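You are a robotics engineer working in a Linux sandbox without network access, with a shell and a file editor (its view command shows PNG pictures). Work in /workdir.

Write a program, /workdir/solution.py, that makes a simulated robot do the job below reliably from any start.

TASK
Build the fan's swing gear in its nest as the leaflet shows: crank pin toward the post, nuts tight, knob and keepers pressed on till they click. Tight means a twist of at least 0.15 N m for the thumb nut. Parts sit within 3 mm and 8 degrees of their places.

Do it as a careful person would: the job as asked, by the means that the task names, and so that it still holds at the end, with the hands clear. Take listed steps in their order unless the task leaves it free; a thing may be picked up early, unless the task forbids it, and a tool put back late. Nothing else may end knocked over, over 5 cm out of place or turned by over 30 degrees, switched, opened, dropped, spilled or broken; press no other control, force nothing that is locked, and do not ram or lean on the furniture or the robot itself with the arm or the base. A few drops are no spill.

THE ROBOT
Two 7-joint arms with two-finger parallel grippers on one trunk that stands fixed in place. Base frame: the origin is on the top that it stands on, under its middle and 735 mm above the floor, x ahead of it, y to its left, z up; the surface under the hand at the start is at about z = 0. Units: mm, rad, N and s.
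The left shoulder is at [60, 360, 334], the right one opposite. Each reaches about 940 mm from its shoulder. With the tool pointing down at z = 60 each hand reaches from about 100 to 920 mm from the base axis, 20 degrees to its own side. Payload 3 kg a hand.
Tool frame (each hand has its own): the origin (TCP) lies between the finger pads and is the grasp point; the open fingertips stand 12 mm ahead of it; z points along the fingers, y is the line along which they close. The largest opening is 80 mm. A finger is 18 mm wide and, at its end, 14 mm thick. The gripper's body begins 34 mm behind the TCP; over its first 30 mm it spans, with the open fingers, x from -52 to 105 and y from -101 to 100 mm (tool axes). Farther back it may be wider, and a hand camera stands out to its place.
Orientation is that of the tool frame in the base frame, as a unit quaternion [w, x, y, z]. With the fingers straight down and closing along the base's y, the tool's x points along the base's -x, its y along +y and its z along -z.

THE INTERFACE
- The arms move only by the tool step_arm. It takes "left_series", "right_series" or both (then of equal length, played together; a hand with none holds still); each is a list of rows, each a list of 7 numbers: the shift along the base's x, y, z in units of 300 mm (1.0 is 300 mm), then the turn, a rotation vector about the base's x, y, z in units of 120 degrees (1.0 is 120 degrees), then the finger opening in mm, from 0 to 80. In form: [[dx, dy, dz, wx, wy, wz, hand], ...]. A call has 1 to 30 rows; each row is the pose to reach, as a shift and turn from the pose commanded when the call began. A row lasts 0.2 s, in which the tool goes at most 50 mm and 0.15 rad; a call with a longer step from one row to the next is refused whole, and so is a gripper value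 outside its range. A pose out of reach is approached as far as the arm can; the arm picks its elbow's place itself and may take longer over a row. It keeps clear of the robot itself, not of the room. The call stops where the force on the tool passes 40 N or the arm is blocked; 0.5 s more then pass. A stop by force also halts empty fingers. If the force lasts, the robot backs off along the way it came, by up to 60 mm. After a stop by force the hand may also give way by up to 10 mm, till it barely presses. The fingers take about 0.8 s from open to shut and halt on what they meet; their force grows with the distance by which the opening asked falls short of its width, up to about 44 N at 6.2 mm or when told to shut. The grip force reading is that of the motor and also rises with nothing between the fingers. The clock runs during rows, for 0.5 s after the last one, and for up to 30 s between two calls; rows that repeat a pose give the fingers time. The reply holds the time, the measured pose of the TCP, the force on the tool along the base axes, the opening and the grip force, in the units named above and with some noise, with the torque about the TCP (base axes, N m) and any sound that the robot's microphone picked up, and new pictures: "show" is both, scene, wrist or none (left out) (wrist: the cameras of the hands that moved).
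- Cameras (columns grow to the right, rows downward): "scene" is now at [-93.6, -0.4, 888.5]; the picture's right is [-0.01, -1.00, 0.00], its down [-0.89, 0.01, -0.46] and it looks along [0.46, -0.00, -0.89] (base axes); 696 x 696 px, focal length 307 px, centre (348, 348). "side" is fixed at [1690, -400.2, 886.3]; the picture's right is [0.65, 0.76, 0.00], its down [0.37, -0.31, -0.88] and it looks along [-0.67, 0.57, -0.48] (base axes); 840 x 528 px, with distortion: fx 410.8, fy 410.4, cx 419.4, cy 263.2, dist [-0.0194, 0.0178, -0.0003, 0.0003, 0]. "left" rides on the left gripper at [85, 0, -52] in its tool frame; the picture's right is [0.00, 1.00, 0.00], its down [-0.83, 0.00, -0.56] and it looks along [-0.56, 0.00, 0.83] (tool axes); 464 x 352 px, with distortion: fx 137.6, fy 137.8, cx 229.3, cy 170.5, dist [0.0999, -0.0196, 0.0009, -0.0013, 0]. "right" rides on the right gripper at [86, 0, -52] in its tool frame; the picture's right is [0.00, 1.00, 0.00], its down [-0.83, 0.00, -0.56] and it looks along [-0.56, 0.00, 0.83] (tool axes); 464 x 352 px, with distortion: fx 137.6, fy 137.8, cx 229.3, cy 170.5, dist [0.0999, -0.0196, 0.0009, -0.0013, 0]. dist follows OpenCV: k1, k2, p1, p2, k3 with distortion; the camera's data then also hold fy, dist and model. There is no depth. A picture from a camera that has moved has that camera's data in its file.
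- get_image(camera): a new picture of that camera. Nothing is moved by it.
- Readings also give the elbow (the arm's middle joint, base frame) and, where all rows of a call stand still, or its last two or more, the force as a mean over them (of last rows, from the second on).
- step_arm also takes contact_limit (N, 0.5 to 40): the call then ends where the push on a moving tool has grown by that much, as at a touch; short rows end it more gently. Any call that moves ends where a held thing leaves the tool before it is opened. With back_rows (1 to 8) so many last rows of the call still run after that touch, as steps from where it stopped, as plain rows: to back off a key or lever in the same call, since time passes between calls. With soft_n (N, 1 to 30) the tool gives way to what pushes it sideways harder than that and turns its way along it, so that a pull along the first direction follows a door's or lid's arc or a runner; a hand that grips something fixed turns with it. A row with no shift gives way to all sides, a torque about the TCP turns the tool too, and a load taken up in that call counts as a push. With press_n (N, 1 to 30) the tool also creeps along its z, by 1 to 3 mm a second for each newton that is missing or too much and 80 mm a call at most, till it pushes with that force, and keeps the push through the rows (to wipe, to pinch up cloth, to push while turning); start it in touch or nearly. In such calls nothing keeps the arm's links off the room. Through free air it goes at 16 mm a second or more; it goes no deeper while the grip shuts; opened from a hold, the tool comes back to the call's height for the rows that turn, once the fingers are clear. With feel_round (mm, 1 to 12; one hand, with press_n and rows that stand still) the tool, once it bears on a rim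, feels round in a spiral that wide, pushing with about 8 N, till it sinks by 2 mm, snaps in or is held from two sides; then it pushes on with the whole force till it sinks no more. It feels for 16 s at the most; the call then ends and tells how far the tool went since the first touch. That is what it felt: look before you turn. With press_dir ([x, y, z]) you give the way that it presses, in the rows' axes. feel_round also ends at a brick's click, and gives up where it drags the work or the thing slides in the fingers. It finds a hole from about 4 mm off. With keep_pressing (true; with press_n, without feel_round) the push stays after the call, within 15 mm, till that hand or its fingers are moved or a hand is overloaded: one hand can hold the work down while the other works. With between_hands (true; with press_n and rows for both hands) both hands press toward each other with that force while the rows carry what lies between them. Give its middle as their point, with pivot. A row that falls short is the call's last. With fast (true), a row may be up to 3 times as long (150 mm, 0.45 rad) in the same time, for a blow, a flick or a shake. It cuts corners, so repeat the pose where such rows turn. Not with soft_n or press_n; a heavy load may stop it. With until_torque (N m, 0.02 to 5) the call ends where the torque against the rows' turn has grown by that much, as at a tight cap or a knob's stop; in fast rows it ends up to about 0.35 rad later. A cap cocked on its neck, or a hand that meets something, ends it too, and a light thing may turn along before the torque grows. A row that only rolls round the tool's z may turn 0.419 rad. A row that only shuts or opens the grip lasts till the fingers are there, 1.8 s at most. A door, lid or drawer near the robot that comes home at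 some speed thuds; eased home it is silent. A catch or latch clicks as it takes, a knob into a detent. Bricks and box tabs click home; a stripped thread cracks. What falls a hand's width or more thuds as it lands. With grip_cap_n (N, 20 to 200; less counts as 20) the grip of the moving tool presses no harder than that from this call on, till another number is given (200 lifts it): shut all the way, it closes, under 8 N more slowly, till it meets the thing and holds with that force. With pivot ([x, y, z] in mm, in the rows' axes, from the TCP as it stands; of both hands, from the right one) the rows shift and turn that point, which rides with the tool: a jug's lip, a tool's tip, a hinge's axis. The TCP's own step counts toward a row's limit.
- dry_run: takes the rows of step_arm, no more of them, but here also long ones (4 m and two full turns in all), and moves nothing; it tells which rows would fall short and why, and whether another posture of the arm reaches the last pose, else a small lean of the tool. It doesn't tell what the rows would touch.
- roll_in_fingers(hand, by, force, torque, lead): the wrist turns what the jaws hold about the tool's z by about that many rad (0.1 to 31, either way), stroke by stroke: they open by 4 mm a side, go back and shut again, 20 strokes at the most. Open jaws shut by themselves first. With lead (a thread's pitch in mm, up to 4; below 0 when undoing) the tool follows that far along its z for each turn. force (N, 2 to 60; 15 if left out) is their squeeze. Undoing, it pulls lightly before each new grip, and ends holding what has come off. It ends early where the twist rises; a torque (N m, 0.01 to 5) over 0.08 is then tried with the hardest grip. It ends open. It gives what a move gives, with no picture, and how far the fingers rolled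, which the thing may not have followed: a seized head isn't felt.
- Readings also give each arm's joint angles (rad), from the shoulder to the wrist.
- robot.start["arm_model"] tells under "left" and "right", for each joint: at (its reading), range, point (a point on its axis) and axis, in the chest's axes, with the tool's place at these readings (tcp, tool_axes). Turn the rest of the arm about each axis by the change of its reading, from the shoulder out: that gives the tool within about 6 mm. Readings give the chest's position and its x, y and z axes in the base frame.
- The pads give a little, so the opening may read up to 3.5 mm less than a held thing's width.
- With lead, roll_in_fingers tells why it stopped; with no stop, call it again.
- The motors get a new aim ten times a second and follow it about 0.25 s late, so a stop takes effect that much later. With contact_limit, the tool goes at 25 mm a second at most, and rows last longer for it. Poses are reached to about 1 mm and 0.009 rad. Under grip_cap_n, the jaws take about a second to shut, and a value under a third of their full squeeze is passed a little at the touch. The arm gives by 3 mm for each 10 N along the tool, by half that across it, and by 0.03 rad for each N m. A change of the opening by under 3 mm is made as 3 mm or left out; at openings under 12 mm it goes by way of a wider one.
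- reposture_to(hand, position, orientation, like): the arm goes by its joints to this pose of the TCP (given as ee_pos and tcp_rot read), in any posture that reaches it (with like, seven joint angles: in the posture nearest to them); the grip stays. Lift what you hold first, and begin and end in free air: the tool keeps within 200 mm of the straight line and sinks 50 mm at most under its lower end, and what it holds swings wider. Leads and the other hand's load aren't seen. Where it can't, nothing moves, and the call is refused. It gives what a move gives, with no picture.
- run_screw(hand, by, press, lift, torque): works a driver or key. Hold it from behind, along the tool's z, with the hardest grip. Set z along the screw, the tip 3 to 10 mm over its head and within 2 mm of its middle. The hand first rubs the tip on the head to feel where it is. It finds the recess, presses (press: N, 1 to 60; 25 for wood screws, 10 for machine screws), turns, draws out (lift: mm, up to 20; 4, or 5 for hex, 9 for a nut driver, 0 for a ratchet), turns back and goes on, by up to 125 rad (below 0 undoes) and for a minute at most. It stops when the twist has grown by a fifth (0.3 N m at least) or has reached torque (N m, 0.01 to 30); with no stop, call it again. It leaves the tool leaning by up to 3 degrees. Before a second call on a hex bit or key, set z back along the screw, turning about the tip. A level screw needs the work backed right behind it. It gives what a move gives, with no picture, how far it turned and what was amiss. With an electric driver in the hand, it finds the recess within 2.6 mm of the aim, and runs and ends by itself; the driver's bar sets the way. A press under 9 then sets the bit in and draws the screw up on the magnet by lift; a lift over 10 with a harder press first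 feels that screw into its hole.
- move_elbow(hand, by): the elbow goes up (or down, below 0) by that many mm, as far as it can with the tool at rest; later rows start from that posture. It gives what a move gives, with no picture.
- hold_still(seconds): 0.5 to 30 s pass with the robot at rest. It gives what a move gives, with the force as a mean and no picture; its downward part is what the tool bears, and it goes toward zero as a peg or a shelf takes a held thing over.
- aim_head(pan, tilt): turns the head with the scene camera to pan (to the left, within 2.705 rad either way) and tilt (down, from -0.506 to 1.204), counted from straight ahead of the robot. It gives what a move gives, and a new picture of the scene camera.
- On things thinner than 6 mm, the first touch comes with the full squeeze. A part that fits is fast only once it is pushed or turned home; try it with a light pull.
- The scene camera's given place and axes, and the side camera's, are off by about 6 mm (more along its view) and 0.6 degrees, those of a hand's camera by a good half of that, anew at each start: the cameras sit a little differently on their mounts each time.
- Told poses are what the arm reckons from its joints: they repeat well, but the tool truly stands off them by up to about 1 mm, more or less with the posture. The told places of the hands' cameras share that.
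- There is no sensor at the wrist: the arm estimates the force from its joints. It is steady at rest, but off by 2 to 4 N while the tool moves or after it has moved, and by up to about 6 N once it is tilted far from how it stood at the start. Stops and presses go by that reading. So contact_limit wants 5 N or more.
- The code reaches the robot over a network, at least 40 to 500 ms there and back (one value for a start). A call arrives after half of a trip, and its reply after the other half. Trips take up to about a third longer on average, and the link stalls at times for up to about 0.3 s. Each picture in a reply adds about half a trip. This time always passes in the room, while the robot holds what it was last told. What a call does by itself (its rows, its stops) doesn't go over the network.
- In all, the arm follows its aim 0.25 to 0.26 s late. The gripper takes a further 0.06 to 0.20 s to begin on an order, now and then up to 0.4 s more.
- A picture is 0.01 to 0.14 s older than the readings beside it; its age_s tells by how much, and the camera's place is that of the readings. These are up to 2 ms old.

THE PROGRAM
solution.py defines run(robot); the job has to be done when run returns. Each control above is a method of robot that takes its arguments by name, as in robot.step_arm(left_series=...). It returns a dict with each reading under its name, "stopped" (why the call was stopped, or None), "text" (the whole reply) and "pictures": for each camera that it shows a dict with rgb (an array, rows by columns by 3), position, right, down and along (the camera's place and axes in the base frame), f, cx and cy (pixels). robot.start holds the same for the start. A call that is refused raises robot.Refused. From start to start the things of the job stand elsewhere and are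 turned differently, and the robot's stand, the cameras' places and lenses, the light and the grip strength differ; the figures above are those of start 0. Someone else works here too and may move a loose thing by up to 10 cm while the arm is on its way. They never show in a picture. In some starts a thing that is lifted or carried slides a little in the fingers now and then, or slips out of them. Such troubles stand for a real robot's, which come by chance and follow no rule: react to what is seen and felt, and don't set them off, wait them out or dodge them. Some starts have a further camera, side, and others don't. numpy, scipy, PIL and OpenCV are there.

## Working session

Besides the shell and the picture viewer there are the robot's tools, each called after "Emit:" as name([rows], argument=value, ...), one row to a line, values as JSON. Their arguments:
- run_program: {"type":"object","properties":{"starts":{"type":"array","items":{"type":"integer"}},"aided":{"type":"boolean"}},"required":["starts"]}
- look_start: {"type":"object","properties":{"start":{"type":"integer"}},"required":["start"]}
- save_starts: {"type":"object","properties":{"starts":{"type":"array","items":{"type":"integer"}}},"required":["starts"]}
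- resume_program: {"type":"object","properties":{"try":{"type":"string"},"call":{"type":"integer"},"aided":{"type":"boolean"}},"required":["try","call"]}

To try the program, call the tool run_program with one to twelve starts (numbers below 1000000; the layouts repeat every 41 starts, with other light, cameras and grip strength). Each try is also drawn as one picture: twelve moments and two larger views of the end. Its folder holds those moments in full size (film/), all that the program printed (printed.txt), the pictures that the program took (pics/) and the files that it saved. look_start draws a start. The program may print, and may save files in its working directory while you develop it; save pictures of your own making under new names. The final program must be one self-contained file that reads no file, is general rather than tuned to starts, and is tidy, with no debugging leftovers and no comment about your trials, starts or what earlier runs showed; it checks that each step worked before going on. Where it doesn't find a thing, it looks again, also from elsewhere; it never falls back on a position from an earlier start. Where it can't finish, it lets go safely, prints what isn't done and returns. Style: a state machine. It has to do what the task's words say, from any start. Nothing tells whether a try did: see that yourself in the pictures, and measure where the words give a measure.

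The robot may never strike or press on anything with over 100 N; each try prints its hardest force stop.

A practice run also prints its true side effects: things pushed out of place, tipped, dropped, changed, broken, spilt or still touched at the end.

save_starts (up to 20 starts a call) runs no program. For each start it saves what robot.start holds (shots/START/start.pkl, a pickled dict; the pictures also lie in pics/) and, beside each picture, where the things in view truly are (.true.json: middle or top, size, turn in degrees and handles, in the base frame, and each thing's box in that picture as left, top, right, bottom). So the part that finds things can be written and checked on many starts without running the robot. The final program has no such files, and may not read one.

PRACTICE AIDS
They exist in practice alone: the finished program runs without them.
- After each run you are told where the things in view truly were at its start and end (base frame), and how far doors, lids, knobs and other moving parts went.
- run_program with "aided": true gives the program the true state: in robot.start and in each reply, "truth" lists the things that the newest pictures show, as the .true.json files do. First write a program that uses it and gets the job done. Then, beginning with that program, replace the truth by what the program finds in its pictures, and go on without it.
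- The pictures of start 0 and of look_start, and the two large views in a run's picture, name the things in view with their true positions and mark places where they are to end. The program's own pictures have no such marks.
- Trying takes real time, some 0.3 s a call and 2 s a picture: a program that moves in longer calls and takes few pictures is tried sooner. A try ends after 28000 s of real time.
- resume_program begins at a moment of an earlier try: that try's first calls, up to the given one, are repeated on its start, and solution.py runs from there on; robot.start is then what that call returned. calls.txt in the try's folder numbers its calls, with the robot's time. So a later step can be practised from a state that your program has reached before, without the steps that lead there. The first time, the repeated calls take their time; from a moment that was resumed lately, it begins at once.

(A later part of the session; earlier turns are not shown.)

```bash
cd /workdir && cat src/40_arm.py src/60_cell.py
```

```text
# ---------------------------------------------------------------- moving the arms

REST = vec(0.1, -0.35, 0, 2.05, 0, 1.45, 0)
WITHDRAWN = vec(0.3, -0.55, 0, 1.4, 0, 1.9, 0)
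# The robot keeps its arms out of these spheres round its mast and the backs of its two feet.
KEEP_OUT = np.vstack([np.linspace((0, 0, 0), (-110, 0, 900), 19), (10, 0, 40), (0, 360, 73), (0, -360, 73)])
KEEP_OUT_RADII = np.r_[np.full(19, 44.0), 70.0, 103.0, 103.0]
FOOT_RADIUS, FOOT_HEIGHT = 100.0, 165.0
OWN_GAP, OTHER_GAP = 30.0, 45.0
ROOM_GAPS = np.where(np.arange(len(RADII)) < HAND_FROM, 24.0, 12.0)
SAFE_HEIGHT, LOW_HEIGHT = 100.0, 30.0


class Arm:
    """One arm: straight moves, changes of posture, and what room it has for them."""

    def __init__(self, cell, hand):
        self.cell, self.robot, self.hand = cell, cell.robot, hand
        self.aim = self.tool
        self.opening = 80.0
        self.load = np.zeros((0, 3))

    def reading(self, name):
        return self.cell.reply[f'{self.hand}_{name}']

    @property
    def tool(self):
        w, x, y, z = self.reading('tcp_rot')
        return Pose(self.reading('ee_pos'), Rotation.from_quat([x, y, z, w]).as_matrix())

    @property
    def q(self):
        return vec(*self.reading('joint angles'))

    @property
    def width(self):
        return self.reading('grip_width')

    @property
    def force(self):  #DEV
        return vec(*self.reading('ft_force'))  #DEV
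  #DEV
    @property  #DEV
    def twist(self):
        return self.reading('moment')[2]

    @property
    def other(self):
        return self.cell.arms[OTHER[self.hand]]

    # -- room

    def room(self, q, other_q=None):
        """What is left, in mm, beyond the gaps to be kept from the robot, the wall and the leaflet."""
        q = np.atleast_2d(q)
        spheres = arm_spheres(self.hand, q)
        far, far_radii = spheres[:, WRIST_FROM:], RADII[WRIST_FROM:]
        moving, radii = spheres[:, ELBOW_FROM - 8:], RADII[ELBOW_FROM - 8:]
        other = arm_spheres(OTHER[self.hand], self.other.q if other_q is None else other_q)
        from_foot = np.hypot(far[..., 0] - SHOULDER[0], np.abs(far[..., 1]) + SHOULDER[1]) - FOOT_RADIUS
        foot = np.hypot(np.maximum(from_foot, 0), np.maximum(far[..., 2] - FOOT_HEIGHT, 0)) - far_radii
        gaps = [sphere_gap(spheres[:, :ELBOW_FROM], RADII[:ELBOW_FROM], far, far_radii) - OWN_GAP,
                sphere_gap(moving, radii, other, RADII) - OTHER_GAP,
                sphere_gap(moving, radii, KEEP_OUT, KEEP_OUT_RADII), foot.min(1),
                (self.cell.surroundings(moving) - radii - ROOM_GAPS[ELBOW_FROM - 8:]).min(1),
                (spheres[:, ELBOW_FROM:HAND_FROM, 2] - RADII[ELBOW_FROM:HAND_FROM]).min(1) - 60]
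        return np.min(gaps, 0)

    def room_alone(self, q):
        return self.room(q, WITHDRAWN)

    def awkwardness(self, q, room):
        """Low for postures with the elbow up, far from joint ends, obstacles and a stretched arm."""
        q = np.atleast_2d(q)
        margins = np.minimum(q - JOINT_LOW, JOINT_HIGH - q)
        sideways = np.abs(link_frames(q)['upper'][1][:, 2, 1])
        return (3 * sideways + 0.25 * np.abs(q[:, 2]) + 0.25 * np.abs(q[:, 4]) + 1.5 * (np.abs(q[:, 4]) > 1.5) + 0.05 * np.abs(q[:, 6] + 0.8)
                + 3 * np.maximum(1 - margins / 0.25, 0).sum(1) + 2 * np.maximum(1 - room / 25, 0)
                + 3 * np.maximum(1.1 - q[:, 3], 0))

    def outward(self, tool):
        return unit((tool.p - SHOULDER * MIRROR[self.hand]) * (1, 1, 0))

    def way_up(self, q, tool, rise):
        """The tool poses that lead up from a posture, and the posture at their end; None if there is no way.

        Close to its own foot the arm has to swerve outward once it is above the low parts.
        """
        swerves = [[tool.raised(LOW_HEIGHT), tool.raised(rise).shifted(self.outward(tool) * by)] for by in (35, 70)]
        for way in [[tool.raised(rise)]] + (swerves if rise > LOW_HEIGHT else []):
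            path = [q]
            for pose in way:
                path = None if path is None else follow(self.hand, path[-1], pose)
                if path is not None and (joint_margin(path).min() < 0.015 or self.room_alone(path).min() < -4):
                    path = None
            if path is not None:
                return way, path[-1]
        return None

    def posture_for(self, tool, rise=0.0):
        """The handiest way to come down to a pose from `rise` above it: (cost, posture up there), or None."""
        q = postures(self.hand, tool, 0.08)
        q = q[(joint_margin(q) > 0.04) & (q[:, 3] > 0.65) & (np.abs(q[:, 2]) < 1.7)]
        if not len(q):
            return None
        room = self.room_alone(q)
        cost = self.awkwardness(q, room) + np.where(room > 0, 0, np.inf) + 0.12 * np.linalg.norm(q - self.q, axis=1)
        found = self.way_up(q[cost.argmin()], tool, rise) if np.isfinite(cost.min()) else None
        return found and (max(cost.min() - 0.6, 0) + 0.5 * (len(found[0]) - 1), found[1])

    # -- straight moves

    def rows(self, goal, step, hold, opening):
        shift, turn = goal.p - self.aim.p, rot_log(goal.R @ self.aim.R.T)
        count = int(np.clip(np.ceil(max(np.linalg.norm(shift) / step, np.linalg.norm(turn) / 0.12)), 1, 30 - hold))
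        parts = np.minimum(np.arange(1, count + hold + 1) / count, 1)
        return [[*(shift * s / 300).tolist(), *(turn * s / np.radians(120)).tolist(), float(opening)] for s in parts]

    def play(self, rows, goal, **options):
        reply = self.cell.note(self.robot.step_arm(**{f'{self.hand}_series': rows}, **options))
        arrived = not reply['stopped'] and 'out of reach' not in reply['text']
        self.aim = goal if arrived and 'press_n' not in options else self.tool
        return arrived

    def move(self, goal, step=25.0, hold=0, opening=None, **options):
        """Moves straight to a pose. Returns whether the arm got there without a stop."""
        if opening is not None:
            self.opening = float(np.clip(opening, 0, 80))
        return self.play(self.rows(goal, step, hold, self.opening), goal, **options)

    def go(self, goal, step=25.0, slack=8.0, **options):
        """A straight move through free air."""
        self.move(goal, step, **options)
        if self.cell.reply['stopped'] or np.linalg.norm(self.aim.p - goal.p) > slack:
            raise Trouble(f'the {self.hand} arm did not get through: {self.cell.reply["stopped"] or "out of reach"}')

    def set_opening(self, opening):
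        self.move(self.aim, opening=opening)

    def turn(self, angle, about, **options):
        """Turns the tool round an upright line, anticlockwise from above."""
        pieces = int(abs(angle) / 1.5) + 1
        for _ in range(pieces):
            if not self.move(self.aim.turned(rot_z(angle / pieces), about), hold=2, **options):
                break

    def wind_back(self, stroke, about):
        """Turns the wrist back far enough for a clockwise stroke."""
        middle = (JOINT_LOW[6] + JOINT_HIGH[6]) / 2
        self.turn(max(stroke / 2 - (middle - self.q[6]) * MIRROR[self.hand][1], 0), about)

    def press(self, force, rows, **options):
        self.move(self.aim, hold=rows, press_n=force, press_dir=[0, 0, -1], **options)

    def roll(self, angle, torque, lead):
        """Turns what the fingers hold along a thread. Returns the angle, and whether the twist rose to the torque."""
        reply = self.cell.note(self.robot.roll_in_fingers(hand=self.hand, by=angle, force=20, torque=torque, lead=lead))
        self.aim, self.opening = self.tool, self.width
        return reply.get('fingers rolled', 0), 'twist' in (reply['stopped'] or '')

    # -- changes of posture

    def outline(self, q):
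        """Points round the hand and what it holds, for one or many postures."""
        p, R = forward(self.hand, q)
        points = np.vstack([self.load, hand_corners(self.opening)])
        return p[..., None, :] + points @ np.swapaxes(R, -1, -2)

    def lowest(self, q):
        return self.outline(q)[..., 2].min(-1)

    def is_free(self, q):
        return q[3] > 0.7 and joint_margin(q) > 0.05 and self.lowest(q) >= SAFE_HEIGHT and self.room(q)[0] >= 0

    def swing_is_free(self, a, b):
        """Whether the joints can run evenly from a to b with the hand and its load above the parts."""
        path = np.linspace(a, b, int(np.abs(b - a).max() / 0.06) + 3)
        p = forward(self.hand, path)[0]
        if np.linalg.norm(np.cross(p - p[0], unit(p[-1] - p[0])), axis=1).max() > 180:
            return False
        low = self.lowest(path)
        if p[:, 2].min() < p[[0, -1], 2].min() - 35 or low.min() < min(SAFE_HEIGHT, low[0], low[-1]) - 6:
            return False
        room = self.room(path)
        return room.min() >= min(0, room[0], room[-1]) - 3

    def route(self, goal):
        """A chain of free swings to a posture, with as small a detour as can be found."""
        if self.swing_is_free(self.q, goal):
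            return [goal]
        random = np.random.default_rng(0)
        for size in np.linspace(0.1, 0.8, 150):
            q = self.q + (goal - self.q) * random.uniform(0.25, 0.75)
            q = q + size * ((REST - q) * random.random(7) + random.normal(0, 0.15, 7))
            if self.is_free(q) and self.swing_is_free(self.q, q) and self.swing_is_free(q, goal):
                return [q, goal]
        return self.long_route(goal, random)

    def long_route(self, goal, random):
        """A chain of free swings, found by growing a random tree from each end."""
        trees = [[[self.q]], [[goal]]]
        for attempt in range(3000):
            own, other = trees[attempt % 2], trees[1 - attempt % 2]
            chain = own[random.integers(len(own))]
            toward = REST if random.random() < 0.6 else other[random.integers(len(other))][-1]
            q = chain[-1] + (toward - chain[-1]) * random.random() * (random.random(7) < 0.7)
            q = np.clip(q + random.normal(0, random.choice([0.05, 0.2, 0.5]), 7), JOINT_LOW + 0.1, JOINT_HIGH - 0.1)
            if self.is_free(q) and self.swing_is_free(chain[-1], q):
                own.append(chain + [q])
                match = min(other, key=lambda branch: np.linalg.norm(branch[-1] - q))
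                if self.swing_is_free(q, match[-1]):
                    whole = own[-1] + match[::-1]
                    return self.shortened(whole[::-1] if attempt % 2 else whole)
        raise Trouble(f'no way for the {self.hand} arm')

    def shortened(self, chain):
        stops, at = [], 0
        while at < len(chain) - 1:
            at = next((i for i in range(len(chain) - 1, at + 1, -1) if self.swing_is_free(chain[at], chain[i])), at + 1)
            stops.append(chain[at])
        return stops

    def swing_straight(self, q):
        """One even run of the joints. Where room is scarce the robot takes it only in pieces or as a straight move."""
        p, R = forward(self.hand, q)
        x, y, z, w = Rotation.from_matrix(R).as_quat().tolist()
        try:
            reply = self.cell.note(self.robot.reposture_to(
                hand=self.hand, position=p.tolist(), orientation=[w, x, y, z], like=q.tolist()))
        except self.robot.Refused:
            if np.abs(q - self.q).max() < 0.4 and np.linalg.norm(p - self.tool.p) < 130:
                return self.go(Pose(p, R))
            self.swing_straight((self.q + q) / 2)
            return self.swing_straight(q)
        self.aim = self.tool if reply['stopped'] else Pose(p, R)
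        if reply['stopped']:
            raise Trouble(f'the {self.hand} arm was stopped: {reply["stopped"]}')

    def swing(self, goal, slack=0.03):
        """Goes by the joints to a posture."""
        if np.abs(goal - self.q).max() > slack:
            for q in self.route(goal):
                self.swing_straight(q)

    def rise(self):
        """Lifts the hand and what it holds above everything on the table."""
        missing = SAFE_HEIGHT - self.lowest(self.q)
        if missing > 3:
            top, found = self.aim.raised(missing), self.way_up(self.q, self.aim, missing)
            for pose in found[0] if found else [top]:
                self.go(pose, slack=np.inf)
            if top.p[2] - self.aim.p[2] > 8:
                self.go(top.shifted(70 * self.outward(top)), slack=20)

    def come_down(self, tool, above, **options):
        """Goes from the safe height to some way above a pose."""
        if np.linalg.norm((tool.p - self.aim.p)[:2]) > 15 and above < LOW_HEIGHT:
            self.go(tool.raised(LOW_HEIGHT), **options)
        self.go(tool.raised(above), 15, hold=1, **options)

    def withdraw(self):
        self.rise()
        self.swing(WITHDRAWN, 0.15)

    def travel(self, goal):
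        """Goes to a posture over the table, after the other arm has made way."""
        self.other.withdraw()
        self.rise()
        self.swing(goal)


# ---------------------------------------------------------------- what is where

SIGHT, CLOSE_SIGHT = rad(28), rad(10)
VIEW_LEANS = rad(np.arange(-35, 36, 7))
LOOK_HEIGHT = 50.0
HANDY_YAW = {'left': rad(-40), 'right': rad(40)}
FOOT = Shape(Cylinder(74, 0, 400), Box((-150, 30), (-103, 103), (0, 18)), Box((-130, 0), (-85, 85), (0, 100)))
TRUNK = [Body(FOOT, Pose(SHOULDER * (1, side, 0))) for side in SIDES]
TRUNK.append(Body(Shape(Cylinder(53, 0, 70), Box((-150, 70), (-32, 32), (70, 500))), Pose()))


class Cell:
    """The robot and everything known about the table."""

    def __init__(self, robot):
        self.robot, self.reply = robot, robot.start
        self.arms = {hand: Arm(self, hand) for hand in HANDS}
        self.lenses = {hand: Lens(robot.start['pictures'][hand], self.arms[hand].tool) for hand in HANDS}
        self.board = Pose((330, 0, BOARD_TOP))
        self.case = Body(CASE, self.board)
        self.loose, self.fitted = [], []
        self.active = 'left'
        self.clicked = 0

    def note(self, reply):
        """Keeps a move's readings, and counts the parts that were heard to click on and not to pop off again."""
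        self.reply = reply
        heard = str(reply.get('heard'))
        self.clicked += heard.count('snap') + heard.count('click') - heard.count('pop')
        return reply

    def surroundings(self, points):
        """The distance to the leaflet and to the wall beside the table."""
        return np.minimum(self.leaflet().distance(points), points[..., 1] - self.board.p[1] - WALL_Y)

    def leaflet(self):
        return Body(LEAFLET, self.board @ LEAFLET_PLACE, 'any')

    def fixtures(self):
        return [Body(shape, self.board, 'wood') for shape in FIXTURES] + [Body(LABEL, self.board)]

    def scenery(self):
        return TRUNK + [self.leaflet()]

    def things(self, *but):
        return [body for body in (self.case, *self.fixtures(), *self.loose, *self.fitted) if body not in but]

    def ground(self, points):
        """The height of the board or table under some points."""
        on_board = (np.abs(self.board.inv()(points)[..., :2]) < (160, 420)).all(-1)
        return self.board.p[2] - BOARD_TOP * ~on_board

    def by_the_edge(self, body):
        return np.ptp(self.ground(body.points)) > 0

    def crowding(self, tool, opening, bodies):
        """A cost for how near the hand comes to things on its way down to a pose; None if it would touch."""
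        points = tool(hand_points(opening))
        points = points[points[:, 2] < SAFE_HEIGHT]
        if not len(points):
            return 0.0
        if min(Body(BOARD, self.board).distance(points).min(), points[:, 2].min() - self.board.p[2] + BOARD_TOP) < 0.8:
            return None
        swept = np.vstack([points + UP * up for up in (0, 5, 10, 16, 23, 31, 40, 50)])
        swept = swept[swept[:, 2] < SAFE_HEIGHT]
        gaps = vec(*[body.gap(swept if isinstance(body, Part) else points, 10)
                     for body in (*bodies, Body(BOARD_SIDES, self.board), self.leaflet())])
        return None if gaps.min() < 1.2 else float(1.5 * ((1 - gaps / 10) ** 2).sum())

    def travel(self, hand, posture):
        self.active = hand
        self.arms[hand].travel(posture)

    def hover(self, point, yaws, above, opening):
        """Brings the handiest hand, fingers down, to some way above a point. Returns its pose at the point."""
        def reach(option):
            found = self.arms[option[0]].posture_for(option[1], SAFE_HEIGHT + FINGERTIP - point[2])
            return found and (found[0], (*option, found[1]))

        found = cheapest([(0.4 * (hand != self.active) + 0.15 * abs(wrap(yaw - HANDY_YAW[hand])), (hand, tool_pose(point, yaw)))
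                          for hand, yaw in product(HANDS, yaws)], reach)
        if found is None:
            raise Trouble(f'no hand reaches {point.round()}')
        hand, tool, posture = found[1]
        self.travel(hand, posture)
        self.arms[hand].set_opening(opening)
        self.arms[hand].come_down(tool, above, contact_limit=12)
        return tool

    def photo(self, hand):
        data = self.robot.get_image(camera=hand)['pictures'][hand]
        return Picture(data, self.lenses[hand], self.arms[hand].width)

    def viewpoint(self, hand, point, distance, yaw, lean, sight):
        """The tool pose from which the camera sees a point at the angle `sight` from the fingers' direction."""
        tool = tool_pose((0, 0, 0), yaw, lean)
        return tool.shifted(point - tool(self.lenses[hand].on_tool.p + distance * vec(-np.sin(sight), 0, np.cos(sight))))

    def clears(self, tool):
        """Whether the open hand stays well above everything near it."""
        points = tool(hand_points(80)[::3])
        for body in self.things():
            near = np.linalg.norm((points - body.centre)[:, :2], axis=1) < body.shape.radius + 20
            if (points[near, 2] < body.points[:, 2].max() + 15).any():
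                return False
        return True

    def look_at(self, point, distance, slant, sight=SIGHT, floor=SAFE_HEIGHT, hands=HANDS, yaw=None, unlike=()):
        """Takes a picture of a point at a slant from the vertical, from another side than some earlier ones."""
        others = [body for body in self.things() + self.scenery() if body.distance(point) > 6] + [Body(BOARD, self.board)]
        options = []
        for hand, heading, lean, farther in product(hands, rad(np.arange(-180, 180, 15)), VIEW_LEANS, range(0, 200, 15)):
            tool = self.viewpoint(hand, point, distance + farther, heading, lean, sight)
            eye = tool(self.lenses[hand].on_tool.p)
            cost = 2 * abs(sight - lean - slant) + farther / 50 + 0.6 * (hand != self.active)
            cost += 0.15 * abs(wrap(heading - HANDY_YAW[hand])) if yaw is None else 2 * abs(wrap(heading - yaw))
            cost += sum(4 * max(0, 0.9 - angle_between(unit(eye - point), unit(old.camera.p - point))) for old in unlike)
            if tool(hand_corners(80))[:, 2].min() >= floor:
                options.append((cost, (hand, tool, eye)))

        def reach(option):
            hand, tool, eye = option
            rise = max(SAFE_HEIGHT - tool(hand_corners(80))[:, 2].min(), 0)
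            found = self.clears(tool) and self.arms[hand].posture_for(tool, rise)
            if found:
                hidden = any(body.hides(point[None] - 3 * UP, eye)[0] for body in others)
                return found[0] + 3 * hidden, (hand, found[1], tool)

        found = cheapest(options, reach)
        if found is None:
            raise NoView(f'no view of {point.round()}')
        hand, posture, tool = found[1]
        self.travel(hand, posture)
        arm = self.arms[hand]
        if arm.opening < 70 or np.linalg.norm(arm.aim.p - tool.p) > 3:
            arm.come_down(tool, 0, opening=80, slack=40)
        return self.photo(hand)

    # -- the case, and the cameras' errors

    def find_case(self, picture):
        """Searches a picture from high above for the case. Returns whether it is there."""
        shifts, found = lattice(130, 220, 0, 3.5), []
        for yaw in rad([-12, -6, 0, 6, 12]):
            case = Body(CASE, Pose(self.board.p, rot_z(yaw)))
            scores = picture.edge_match(case, shifts, every=8)
            found.append((scores.max(), case.pose.shifted(shifts[scores.argmax()])))
        pose, support = fit_body(Body(CASE, max(found, key=lambda f: f[0])[1]), [picture], (4, 4, 0, 0, 0, 0.06))
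        if support > 0.4:
            self.board = self.case.pose = pose
        return support > 0.4

    def bare_board(self, picture):
        """The chroma of the board round the case."""
        pixels = picture.project(self.board(lattice(130, 200, 0, 8)))
        return picture.chroma[picture.indices(pixels)][picture.shows(pixels)]

    def calibrate(self, pictures):
        """Finds the case's place and each camera's error from pictures taken all round the case."""
        slopes, shifts, offsets = [], lattice(12, 12, 16, 2), []
        for picture in pictures:
            offsets.append(shifts[picture.edge_match(self.case, shifts, self.fixtures(), 5).argmax()])
            slopes.append(np.hstack([np.eye(3)] + [-picture.told.R * (picture.lens is lens) for lens in self.lenses.values()]))
        prior = np.diag(1 / vec(10, 10, 0.5, 4, 4, 8, 4, 4, 8))
        x = np.linalg.lstsq(np.vstack(slopes + [prior]), np.concatenate(offsets + [np.zeros(9)]), rcond=None)[0]
        self.board = self.case.pose = self.case.pose.shifted(x[:3])
        for lens, shift in zip(self.lenses.values(), x[3:].reshape(2, 3)):
            lens.correction = lens.correction.shifted(shift)

        def place(x, picture, index):
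            first = 6 + 6 * list(self.lenses.values()).index(picture.lens)
            camera = picture.told.shifted(x[18 + 3 * index:][:3]) @ picture.lens.correction @ nudge(x[first:first + 6])
            return camera.inv() @ self.case.pose @ nudge(x)

        views = [(picture, *picture.visible_edges(self.case, self.fixtures()), partial(place, picture=picture, index=i))
                 for i, picture in enumerate(pictures)]
        spread = [2, 2, 0.5, 0, 0, 0.02] + [2, 2, 3, 0.007, 0.007, 0.007] * 2 + [0.25] * 3 * len(pictures)
        x, support = fit_edges(views, spread, (3, 2.5, 2, 1.5, 1.5, 1.5))
        self.board = self.case.pose = self.case.pose @ nudge(x)
        for lens, error in zip(self.lenses.values(), x[6:18].reshape(2, 6)):
            lens.correction = lens.correction @ nudge(error)
            lens.board_chroma = np.median(np.vstack(
                [self.bare_board(picture) for picture in pictures if picture.lens is lens]), 0)
        return support
```

```bash
cd /workdir && cat src/80_plan.py
```

```text
# ---------------------------------------------------------------- choosing a grip

HEADINGS = rad(np.arange(0, 360, 10))
LEANS = rad(np.arange(-180, 180, 7.5))
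# How far ahead of the TCP the grip point lies, how far the grip is moved up the part, and what that costs.
DEPTHS = [(6.0, 0.0, 0.0), (3.0, 0.0, 0.3), (8.5, 0.0, 0.6), (7.0, 4.0, 1.2)]
FACE_DEPTHS = [(6.0, 1.5), (10.0, 2.0), (14.0, 3.0)]
DETOUR = 2.0


class Grip:
    """The tool's pose in a part's frame. twin is the grip with which a round part goes down just the same."""

    def __init__(self, pose, width, cost, twin=None):
        self.pose, self.width, self.cost, self.twin = pose, width, cost, twin or self
        self.wide, self.loose = round(min(width + 11, 80)), round(max(width + 6, 14))


# A part is picked with a hand and a grip, and goes to its seat or down on the board for a new grip.
Plan = namedtuple('Plan', 'part hand grip pick_posture goal place_posture to_seat')


@lru_cache(None)
def grips_on(kind):
    """The grips across a part and, if it is round and short, those on its two faces."""
    plain = []
    for lean, (ahead, up, cost) in product(LEANS, DEPTHS):
        tool = tool_pose(kind.grip + up * np.sign(np.cos(lean)) * UP, 0, lean)
        plain.append(Grip(tool.shifted(-ahead * tool.axis), kind.width, cost))
    if kind.fits is None and kind.height < 30:
        for side, (ahead, cost) in product(SIDES, FACE_DEPTHS):
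            tool = Pose(kind.shape.centre, rot_vec(vec(side * np.pi / 2, 0, 0)))
            plain.append(Grip(tool.shifted(-ahead * tool.axis), kind.height, cost))
    return [Grip(grip.pose.turned(rot_z(heading), kind.grip), grip.width, grip.cost, grip if kind.fits is None else None)
            for grip, heading in product(plain, HEADINGS if kind.sides is None else rad(kind.sides))]


def attitude(hand, tool):
    """A first guess at how awkward a tool pose is; infinite for one that is out of the question."""
    slant, roll = angle_between(tool.axis, -UP), abs(tool.R[2, 1])
    if slant > rad(66) or roll > 0.5:
        return np.inf
    return 2.2 * slant + 3 * roll + 0.15 * abs(wrap(tool_yaw(tool) - HANDY_YAW[hand]))


class Planner:
    """Searches the hands, and the ways to grip a part, for the move with the most room."""

    def __init__(self, cell, part, shunned):
        self.cell, self.part, self.kind, self.shunned = cell, part, part.kind, shunned
        self.others = cell.things(part)
        self.picking = lru_cache(None)(self.picking)

    def access(self, hand, grip, pose, opening, bodies):
        """The cost of having the hand on a part at a pose, and the posture above it; None if it cannot be."""
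        tool = pose @ grip.pose
        crowding = self.cell.crowding(tool, opening, bodies)
        if crowding is None:
            return None
        lowest = min(tool(hand_points(opening))[:, 2].min(), Part(self.kind, pose).points[:, 2].min())
        found = self.cell.arms[hand].posture_for(tool, SAFE_HEIGHT - lowest)
        return found and (crowding + 0.5 * found[0], found[1])

    def failures(self, hand, tool):
        """How often a pick much like this one was tried before."""
        return sum(hand == old_hand and np.linalg.norm(tool.p - old.p) < 30 and np.trace(tool.R @ old.R.T) > 2.75
                   for old_hand, old in self.shunned)

    def picking(self, hand, grip):
        part = self.part
        found = self.access(hand, grip, part.pose, grip.wide, self.others + [part])
        if found:
            eye = (part.pose @ grip.pose).raised(20)(self.cell.lenses[hand].on_tool.p)
            return found[0] + 1.5 * any(body.hides(part.centre[None], eye)[0] for body in self.others), found[1]

    def placing(self, hand, grip, goals):
        """The best of some (cost, pose of the part): its cost, the pose and the posture above it; or None."""
        def reach(pose):
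            found = self.access(hand, grip, pose, grip.loose, self.others)
            return found and (found[0], (pose, found[1]))
        return cheapest([(cost + attitude(hand, pose @ grip.pose), pose) for cost, pose in goals], reach)

    def search(self, goals, to_seat):
        """The best plan with its cost, or None. goals(grip) lists (cost, pose of the part)."""
        goals = lru_cache(None)(goals)

        @lru_cache(None)
        def least(hand, grip):
            return min((cost + attitude(hand, pose @ grip.pose) for cost, pose in goals(grip)), default=np.inf)

        @lru_cache(None)
        def placing(hand, grip):
            return self.placing(hand, grip, goals(grip))

        def complete(option):
            hand, grip = option
            start = self.picking(hand, grip)
            end = start and placing(hand, grip.twin)
            if end:
                goal = end[1][0] @ grip.twin.pose @ grip.pose.inv()
                return start[0] + end[0] - least(hand, grip.twin), Plan(self.part, hand, grip, start[1], goal, end[1][1], to_seat)

        options = []
        for hand, grip in product(HANDS, grips_on(self.kind)):
            tool = self.part.pose @ grip.pose
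            cost = attitude(hand, tool) + grip.cost + 0.1 * (hand != self.cell.active)
            if cost < np.inf:
                options.append((cost + 2 * self.failures(hand, tool) + least(hand, grip.twin), (hand, grip)))
        return cheapest(options, complete)

    def to_seat(self, seat):
        """A plan to fit the part. A nut has to be gripped along its axis, to be rolled."""
        turns = HEADINGS if self.kind.fits is None else rad(self.kind.fits)
        goals = [(0.0, seat @ Pose(R=rot_z(turn))) for turn in turns]
        return self.search(lambda grip: [] if self.kind is NUT and grip.pose.axis[2] > -0.999 else goals, True)

    def goals_at(self, spot, grip):
        """The ways to put the part down at a spot, the cheaper the nearer they are to how it should rest."""
        goals = []
        for lean in rad(np.arange(-37.5, 61, 7.5)):
            tool = tool_pose((0, 0, 0), 0, lean)
            part = Part(self.kind, tool @ grip.pose.inv())
            bottom = part.points[:, 2].min()
            drop = max(bottom - tool(hand_corners(grip.loose))[:, 2].min() + 1.2, 0)
            pose = part.pose.shifted(spot - part.centre * (1, 1, 0) + UP * (drop - bottom))
            tilt = np.arccos(np.clip(abs(pose.axis[2]) if self.kind.two_ended else pose.axis[2], -1, 1))
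            if drop < 4:
                cost = DETOUR + 7 * abs(tilt - self.kind.tilt) + 0.5 * drop
                goals += [(cost, pose.turned(rot_z(turn), spot)) for turn in HEADINGS[::3]]
        return goals

    def open_spots(self):
        """The places on the board with the most room round them, far enough apart to be worth trying each."""
        points = self.cell.board(lattice(110, 250, 0, 10))
        room = np.min([body.distance(points + 4 * UP) for body in self.others], 0)
        from_foot = np.hypot(points[:, 0] - SHOULDER[0], np.abs(points[:, 1]) + SHOULDER[1])
        cost = np.linalg.norm(points - self.part.centre, axis=1) / 20 - np.minimum(room, 60) - np.minimum(from_foot, 320) / 5
        spots = []
        for point in points[cost.argsort()]:
            if len(spots) < 3 and all(np.linalg.norm(point - spot) > 100 for spot in spots):
                spots.append(point)
        return spots

    def to_open_board(self):
        return best_of(self.search(partial(self.goals_at, spot), False) for spot in self.open_spots())

    def put_aside(self, plan):
        """A plan under way, changed so that the part goes down on the board."""
        for spot in self.open_spots():
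            found = self.placing(plan.hand, plan.grip, self.goals_at(spot, plan.grip))
            if found:
                return plan._replace(goal=found[1][0], place_posture=found[1][1], to_seat=False)
        raise Trouble(f'no room to put the {self.kind.name} down')
```

```bash
cd /workdir && head -c 29000 src/90_job.py
```

```text
# ---------------------------------------------------------------- the job

CALIBRATION_VIEWS = rad([(-30, 41, 28), (45, 11, 28), (100, 45, 10), (165, 26, 40)])
NUT_PITCH, NUT_TRAVEL, NUT_TCP, NUT_OPENING = 1.0, 6.05, 15.0, 36
NUT_LEAD = NUT_PITCH / (2 * np.pi)
TIGHT, TOO_TIGHT = 0.17, 0.6
STROKES = (2.0, 0.12, 0.12, 0.12, 0.12, 0.12, 0.12)
PUSHES = (15, 22, 30)
PIN_GRIP = vec(CRANK_THROW, 0, 57 + FINGERTIP)
BOSS = Shape(Cylinder(10.9, 45, 49.5))
PIN, CAPPED_PIN = Shape(CRANK.shape.solids[-1]), Shape(Cylinder(6.5, 54.3, 65.3, (CRANK_THROW, 0)))
CRANK_STEP, LINK_STEP, KEEPER_STEP = ([kind for kind, _ in STEPS].index(kind) for kind in (CRANK, LINK, KEEPER))
MOST_SETBACKS = 12


class Job:
    """The state machine. Each state is a method that returns the next state."""

    def __init__(self, robot):
        self.robot, self.cell = robot, Cell(robot)
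        self.scout = Scout(self.cell)
        self.calibrated = self.tight = False
        self.step = self.setbacks = self.blocks = self.proud = 0
        self.shunned = []
        self.part = self.plan = self.held = self.goal = self.last_seen = None

    def run(self):
        state = self.find_case
        while state:
            try:
                state = state()
            except (Trouble, self.robot.Refused) as trouble:
                print(f'Step {self.step + 1}: {trouble}')
                self.setbacks += 1
                state = self.recover
            if state and self.setbacks > MOST_SETBACKS:
                state = self.give_up()

    @property
    def kind(self):
        return STEPS[self.step][0]

    @property
    def seat(self):
        return self.cell.case.pose @ STEPS[self.step][1]

    @property
    def arm(self):
        return self.cell.arms[self.cell.active]

    # -- getting to know the table

    def find_case(self):
        cell = self.cell
        for hand, slant in product(HANDS, rad([25, 10])):
            if cell.find_case(cell.look_at(cell.board((0, 0, 10)), 300, slant + 0.05 * self.setbacks, hands=[hand])):
                return self.calibrate
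        raise Trouble('the gear case is not to be seen')

    def calibrate(self):
        cell = self.cell
        pictures = [cell.look_at(cell.board((0, -10, 25)), 150, slant, sight, hands=[hand], yaw=yaw * MIRROR[hand][1])
                    for hand in HANDS for yaw, slant, sight in CALIBRATION_VIEWS]
        support = cell.calibrate(pictures)
        dev('  calibrated', round(support, 2), cell.board.p, np.degrees(cell.board.yaw))  #DEV
        if support < 0.45:
            raise Trouble('the pictures of the gear case do not agree')
        self.calibrated = True
        cell.loose = [Part(kind, cell.board @ kind.home) for kind, _ in STEPS if kind.home is not None]
        return self.survey

    def survey(self):
        """Maps the parts that are missing. One that is nowhere on the table may have fallen into its seat."""
        cell = self.cell
        self.scout.survey(self.last_seen)
        if any(part.kind is self.kind for part in cell.loose):
            return self.choose
        self.setbacks += 1
        if self.setbacks > 3:
            cell.loose = []
        self.part, self.goal = Part(self.kind, self.seat), self.seat
        cell.fitted.append(self.part)
        return self.verify

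    def lose_track(self):
        """Takes the part off the map, to be looked for again."""
        cell, self.last_seen = self.cell, self.part.centre
        cell.loose, cell.fitted = ([part for part in parts if part is not self.part] for parts in (cell.loose, cell.fitted))
        self.part = self.held = None

    def next_step(self):
        self.step, self.setbacks, self.shunned, self.tight = self.step + 1, 0, [], False
        self.part = self.last_seen = None
        return self.true_crank if self.step in (LINK_STEP, KEEPER_STEP, len(STEPS)) else self.choose

    # -- picking

    def choose(self):
        cell = self.cell
        if self.step == len(STEPS):
            return self.finish if self.all_clicked() else self.press_on_top
        planners = [Planner(cell, part, self.shunned) for part in cell.loose if part.kind is self.kind]
        if not planners:
            return self.survey
        found = best_of(planner.to_seat(self.seat) for planner in planners)
        if found is None or (self.shunned and found[0] > 5):
            found = best_of([found, *(planner.to_open_board() for planner in planners)])
        if found is None:
            self.part = planners[0].part
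            raise Trouble(f'no grip on the {self.kind.name}')
        self.plan, self.part, self.blocks = found[1], found[1].part, 0
        dev('  plan', round(found[0], 2), self.plan.to_seat, self.plan.hand, dt(self.part.pose @ self.plan.grip.pose), '->', dt(self.plan.goal @ self.plan.grip.pose))  #DEV
        return self.approach

    def approach(self):
        """Stops just above the part and checks that it still lies as mapped."""
        cell, part, grip = self.cell, self.part, self.plan.grip
        tool = part.pose @ grip.pose
        self.shunned.append((self.plan.hand, tool))
        cell.travel(self.plan.hand, self.plan.pick_posture)
        above = part.points[:, 2].max() + 7 - tool(hand_corners(grip.wide))[:, 2].min()
        self.arm.come_down(tool, above, opening=grip.wide, contact_limit=14)
        picture = cell.photo(cell.active)
        spread = (2, 2, 0.5, 0, 0, 0.05 * (part.kind.fits is not None or part.pose.axis[2] < 0.9))
        pose, support = fit_body(part, [picture], spread, cell.things(part))
        dev('  near', pose.p - part.pose.p, np.degrees(rot_log(pose.R @ part.pose.R.T)), round(support, 2), Part(part.kind, pose).centre, true(picture, part.kind))  #DEV
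        if support < 0.33 or np.linalg.norm(pose(part.shape.centre) - part.centre) > 2.5 + 0.5 * self.setbacks:
            raise Trouble(f'the {part.kind.name} is not where it was')
        part.pose = pose
        self.arm.go((pose @ grip.pose).raised(above))
        return self.grip

    def grip(self):
        cell, arm, part, grip = self.cell, self.arm, self.part, self.plan.grip
        if not arm.move(part.pose @ grip.pose, 5, hold=1, contact_limit=10):
            raise Trouble('the fingers met something on the way down')
        arm.set_opening(0)
        dev('  width', arm.width, arm.force, arm.tool.p - (part.pose @ grip.pose).p)  #DEV
        self.check_grip()
        held = arm.tool.inv() @ part.pose
        self.held = held.shifted(-held(grip.pose.p) * (0, 1, 0))
        cell.loose.remove(part)
        arm.load = self.held(part.shape.creases[0][::5])
        self.in_hand(cell.photo(arm.hand))  #DEV
        return self.carry

    def in_hand(self, picture):  #DEV
        part = Part(self.kind, picture.tool @ self.held)  #DEV
        dev('  in hand TRUE', [((t[0] - part.centre) @ picture.tool.R, t[1:]) for t in true(picture, part.kind) if np.linalg.norm(t[0] - part.centre) < 25])  #DEV

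    def grips_part(self):
        return abs(self.arm.width - self.plan.grip.width + 1) < 2.5

    def check_grip(self):
        if not self.grips_part():
            raise Trouble(f'the fingers do not hold the {self.kind.name}')

    def carry(self):
        self.cell.travel(self.plan.hand, self.plan.place_posture)
        self.check_grip()
        self.goal = self.plan.goal
        self.arm.come_down(self.goal @ self.held.inv(), self.kind.entry + 8 if self.plan.to_seat else 20, contact_limit=12)
        return self.align if self.plan.to_seat else self.set_down

    def let_go(self):
        arm = self.arm
        self.part.pose, self.held = arm.tool @ self.held, None
        arm.load = np.zeros((0, 3))
        arm.set_opening(self.plan.grip.loose)

    def lower_to_board(self):
        self.arm.move(self.goal.raised(-1) @ self.held.inv(), 2, hold=1, contact_limit=6)
        self.let_go()
        self.arm.rise()

    def set_down(self):
        """Puts the part on the board, to be picked again in a better way."""
        self.setbacks, self.shunned = self.setbacks + 1, []
        self.lower_to_board()
        self.lose_track()
        self.scout.inspect(self.kind, self.last_seen)
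        return self.choose

    # -- fitting

    def align(self):
        """Brings the part right over its seat, by a picture that shows both."""
        cell, arm, part = self.cell, self.arm, self.part
        in_case = cell.case.pose.inv() @ self.plan.goal
        for _ in range(3):
            self.check_grip()
            picture = cell.photo(arm.hand)
            part.pose = picture.tool @ self.held
            self.in_hand(picture)  #DEV
            case, support = fit_body(cell.case, [picture], (1, 1, 1, 0.003, 0.003, 0.003), [part, *cell.fitted],
                                     reaches=(3, 2, 1.5, 1.5))
            self.goal = case @ in_case
            dev('  case', case.p - cell.case.pose.p, round(support, 2), 'error', self.goal.p - part.pose.p, np.degrees(rot_log(self.goal.R @ part.pose.R.T)))  #DEV
            if np.linalg.norm((self.goal.p - part.pose.p)[:2]) < 0.4:
                break
            arm.go(self.goal.raised(self.kind.entry + 4) @ part.pose.inv() @ arm.aim, hold=1)
        return self.insert

    def offset(self):
        """How far the part in the hand is from its seat."""
        return self.arm.tool.p - (self.goal @ self.held.inv()).p

    def straighten(self):
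        """Takes back most of a sideways drift, so that nothing is left leaning."""
        drift = self.offset() * (1, 1, 0)
        self.arm.move(self.arm.aim.shifted(-unit(drift) * max(np.linalg.norm(drift) - 0.7, 0)), 1, hold=1)

    def insert(self):
        """Lowers the part till it bears. A few mm may be left over where it has slid down in the fingers."""
        arm, kind = self.arm, self.kind
        arm.move(arm.aim.raised(-self.offset()[2] - 2), 2, hold=1, contact_limit=7)
        dev('  short by', round(self.offset()[2], 2), self.offset()[:2], arm.force)  #DEV
        self.check_grip()
        if self.offset()[2] > kind.proud + 1.5:
            arm.press(10, 2, feel_round=3 + 2 * self.blocks)
            dev('  felt, short by', round(self.offset()[2], 2), self.offset()[:2], arm.force, extra(self.cell.reply))  #DEV
            self.check_grip()
            if self.offset()[2] > max(kind.proud + 3.5, 5.5):
                raise Trouble(f'the {kind.name} does not go in')
            self.straighten()
        return {NUT: self.screw, KNOB: self.press, KEEPER: self.press}.get(kind, self.release)

    def leave_in_seat(self):
        self.part.pose, self.held = self.goal, None
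        self.arm.load = np.zeros((0, 3))
        self.cell.fitted.append(self.part)

    def release(self):
        self.leave_in_seat()
        self.arm.set_opening(self.plan.grip.loose)
        return self.verify

    def screw(self):
        """Runs the nut down its stud. The hand drifts as it rolls, so it is set right between the runs."""
        if self.held is None:
            self.cell.hover(self.goal.p + NUT_TCP * UP, HEADINGS, self.proud, NUT_OPENING)
        else:
            self.leave_in_seat()
            self.proud = NUT_TRAVEL
        arm = self.arm
        for _ in range(4):
            rolled, tight = arm.roll(float(np.clip(self.proud / NUT_LEAD + 2, 3, 31)), 0.2, NUT_PITCH)
            self.proud -= rolled * NUT_LEAD
            dev('  rolled', rolled, tight, arm.tool.p - self.goal.p)  #DEV
            tool = tool_pose(self.goal.p + (NUT_TCP + max(self.proud, 0)) * UP, tool_yaw(arm.aim))
            arm.move(tool, 3, hold=1, opening=NUT_OPENING, contact_limit=10)
            if self.proud < (1 if tight else 0):
                break
        return self.tighten

    def tighten(self):
        """Turns the nut on with the full grip. Its twist is read at rest, as the drop when the fingers let go."""
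        arm, stud = self.arm, self.goal.p
        for stroke in 3 * STROKES:
            if stroke == max(STROKES):
                arm.wind_back(sum(STROKES) + 0.3, stud)
            arm.set_opening(0)
            if abs(arm.width - NUT.width + 1) > 2.5:
                raise Trouble('the fingers do not hold the nut')
            arm.turn(-stroke, stud, until_torque=TOO_TIGHT)
            loaded = arm.twist
            dev('  twist', stroke, round(loaded, 3), arm.width, arm.reading('finger_force'), arm.tool.p - stud, arm.q[6])  #DEV
            arm.set_opening(NUT_OPENING)
            dev('    drop', round(loaded - arm.twist, 3))  #DEV
            self.tight = loaded - arm.twist > TIGHT
            if self.tight:
                return self.verify
        raise Trouble('the nut does not get tight')

    def push_fits(self):
        """The push-on parts that are on their pins, or being put there, the latest first."""
        parts = self.cell.fitted + [self.part] * (self.held is not None)
        return [part for part in reversed(parts) if part.kind in (KNOB, KEEPER)]

    def all_clicked(self):
        return self.cell.clicked >= len(self.push_fits())

    def push_till_click(self, forces):
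        """Pushes harder and harder, and then eases off. A force of None is the most that the arm gives."""
        arm = self.arm
        for force in forces:
            if not self.all_clicked():
                if force:
                    arm.press(force, 8)
                else:
                    arm.move(arm.aim.raised(-18), 2, hold=1)
                dev('  pressed', force, arm.tool.p - self.goal.p, arm.force, extra(self.cell.reply)[1:])  #DEV
        arm.press(7, 6)
        dev('  eased', arm.tool.p - self.goal.p, arm.force)  #DEV

    def press(self):
        self.push_till_click(PUSHES)
        self.straighten()
        return self.release

    def press_on_top(self):
        """Presses with the shut fingertips on the parts of which one has not clicked."""
        self.setbacks += 1
        for part in self.push_fits():
            if not self.all_clicked():
                top = self.cell.hover(part.pose((0, 0, part.kind.height + FINGERTIP)), HEADINGS, part.kind.proud + 6, 0)
                self.arm.move(top.raised(-2), 2, hold=1, contact_limit=7)
                dev('  touch', self.arm.tool.p - top.p)  #DEV
                self.push_till_click((*PUSHES, None))
        if not self.all_clicked() and self.setbacks > 2:
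            print('No click was heard, though the knob and keepers were pressed as hard as the arm can.')
            self.cell.clicked = len(self.push_fits())
        return self.verify if self.part else self.true_crank

    def verify(self):
        """Looks whether the part sits in its seat, and decides what is still to be done with it."""
        part, kind = self.part, self.kind
        found, support = self.scout.near(part)
        seated = support > 0.3 and found.lies_at(part.pose)
        on_pin = support > 0.3 and np.linalg.norm((found.centre - part.centre)[:2]) < 2.5
        if kind is NUT and on_pin and not (seated and self.tight):
            self.setbacks, self.proud = self.setbacks + 1, max(found.centre[2] - part.centre[2], 0)
            return self.screw
        if kind in (KNOB, KEEPER) and on_pin:
            return self.next_step if self.all_clicked() else self.press_on_top
        if seated and (self.tight or not kind.proud):
            return self.next_step
        print(f'Step {self.step + 1}: the {kind.name} is not in its seat')
        self.lose_track()
        self.setbacks, self.tight = self.setbacks + 1, False
        if support > 0.45:
            self.cell.loose.append(found)
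        return self.survey

    # -- the crank's turn

    def crank_turn(self, picture, pin, span):
        """The crank's pose as a picture shows its boss, and the turn of the pin from there; None if it is not seen."""
        cell, crank = self.cell, self.cell.fitted[CRANK_STEP]
        others = [body for body in cell.things(crank) if body.distance(crank.pose((CRANK_THROW, 0, 62))) > 0]
        seat = cell.case.pose @ STEPS[CRANK_STEP][1]
        boss, boss_support = fit_body(Body(BOSS, seat), [picture], (1.5, 1.5, 0.3, 0, 0, 0), others + [Body(pin, seat)], reaches=(3, 2, 1.5, 1.5))
        turns = rad(np.arange(-span, span + 1, 3))
        shifts = rot_z(turns) @ (CRANK_THROW * seat.R[:, 0]) - CRANK_THROW * seat.R[:, 0]
        turn = turns[picture.edge_match(Body(pin, boss), shifts, others).argmax()]
        pose, support = fit_body(Body(pin, boss @ Pose(R=rot_z(turn))), [picture], (0.2, 1, 0.3, 0, 0, 0), others,
                                 boss.R @ rot_z(turn), (2, 1.5, 1.5))
        x, y, _ = boss.inv()(pose((CRANK_THROW, 0, 0)))
        dev('  crank', np.degrees(turn), np.degrees(np.arctan2(y, x)).round(1), boss.p - seat.p, round(boss_support, 2), round(support, 2), true(picture, CRANK))  #DEV
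        return (boss, np.arctan2(y, x)) if min(support, boss_support) > 0.3 else None

    def true_crank(self):
        """Checks from two sides that the crank pin still points at the post, and turns the crank back if not."""
        cell, seat = self.cell, self.cell.case.pose @ STEPS[CRANK_STEP][1]
        pin, span = CAPPED_PIN if self.step > KEEPER_STEP else PIN, 45 if self.step > LINK_STEP else 180
        for _ in range(4):
            views = []
            for side in (0, np.pi):
                tool = cell.hover(seat(PIN_GRIP), [seat.yaw + side], 16, 30)
                views.append(self.crank_turn(cell.photo(cell.active), pin, span))
            turns = [turn for _, turn in filter(None, views)]
            turn = np.angle(np.exp(1j * vec(*turns)).sum())
            if abs(turn) < rad(3.5):
                return self.choose
            self.turn_crank(tool, views[-1][0] if views[-1] else seat, turn)
        print('The crank pin may not point quite at the post.')
        return self.choose

    def turn_crank(self, tool, crank, turn):
        """Takes the pin between the fingertips and moves it round toward the post."""
        arm, stroke = self.arm, np.clip(turn, -0.7, 0.7)
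        at_pin = Pose(crank(rot_z(turn) @ PIN_GRIP), rot_z(stroke) @ tool.R)
        arm.go(at_pin.raised(16))
        arm.go(at_pin, 4, hold=1, contact_limit=8)
        arm.set_opening(0)
        arm.turn(-stroke, crank.p)
        arm.set_opening(30)

    # -- the end, and setbacks

    def finish(self):
        for arm in self.cell.arms.values():
            arm.withdraw()
        print('The swing gear is built.')

    def put_aside(self):
        self.part.pose = self.arm.tool @ self.held
        self.plan = Planner(self.cell, self.part, []).put_aside(self.plan)

    def recover(self):
        """Gets the hand clear, and goes on from what it still holds."""
        if not self.calibrated:
            return self.find_case
        if self.held is not None and self.grips_part():
            self.arm.rise()
            self.blocks += 1
            if self.blocks > 1:
                self.put_aside()
            return self.carry
        if self.held is not None:
            self.let_go()
        self.arm.set_opening(max(self.arm.opening, self.arm.width + 8))
        self.arm.rise()
        if self.part in self.cell.fitted:
            return self.verify
        if self.part is not None:
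            self.lose_track()
        return self.survey if self.step < len(STEPS) else self.finish

    def give_up(self):
        """Puts down what the hand holds, clears the table and says what is left."""
        with suppress(Trouble, self.robot.Refused):
            if self.held is not None and self.grips_part():
                self.arm.rise()
                self.put_aside()
                self.carry()
                self.lower_to_board()
        for arm in self.cell.arms.values():
            with suppress(Trouble, self.robot.Refused):
                arm.set_opening(max(arm.opening, arm.width + 8))
                arm.withdraw()
        print('Not done:', ', '.join(kind.name for kind, _ in STEPS[self.step:]) or 'the last check')
```

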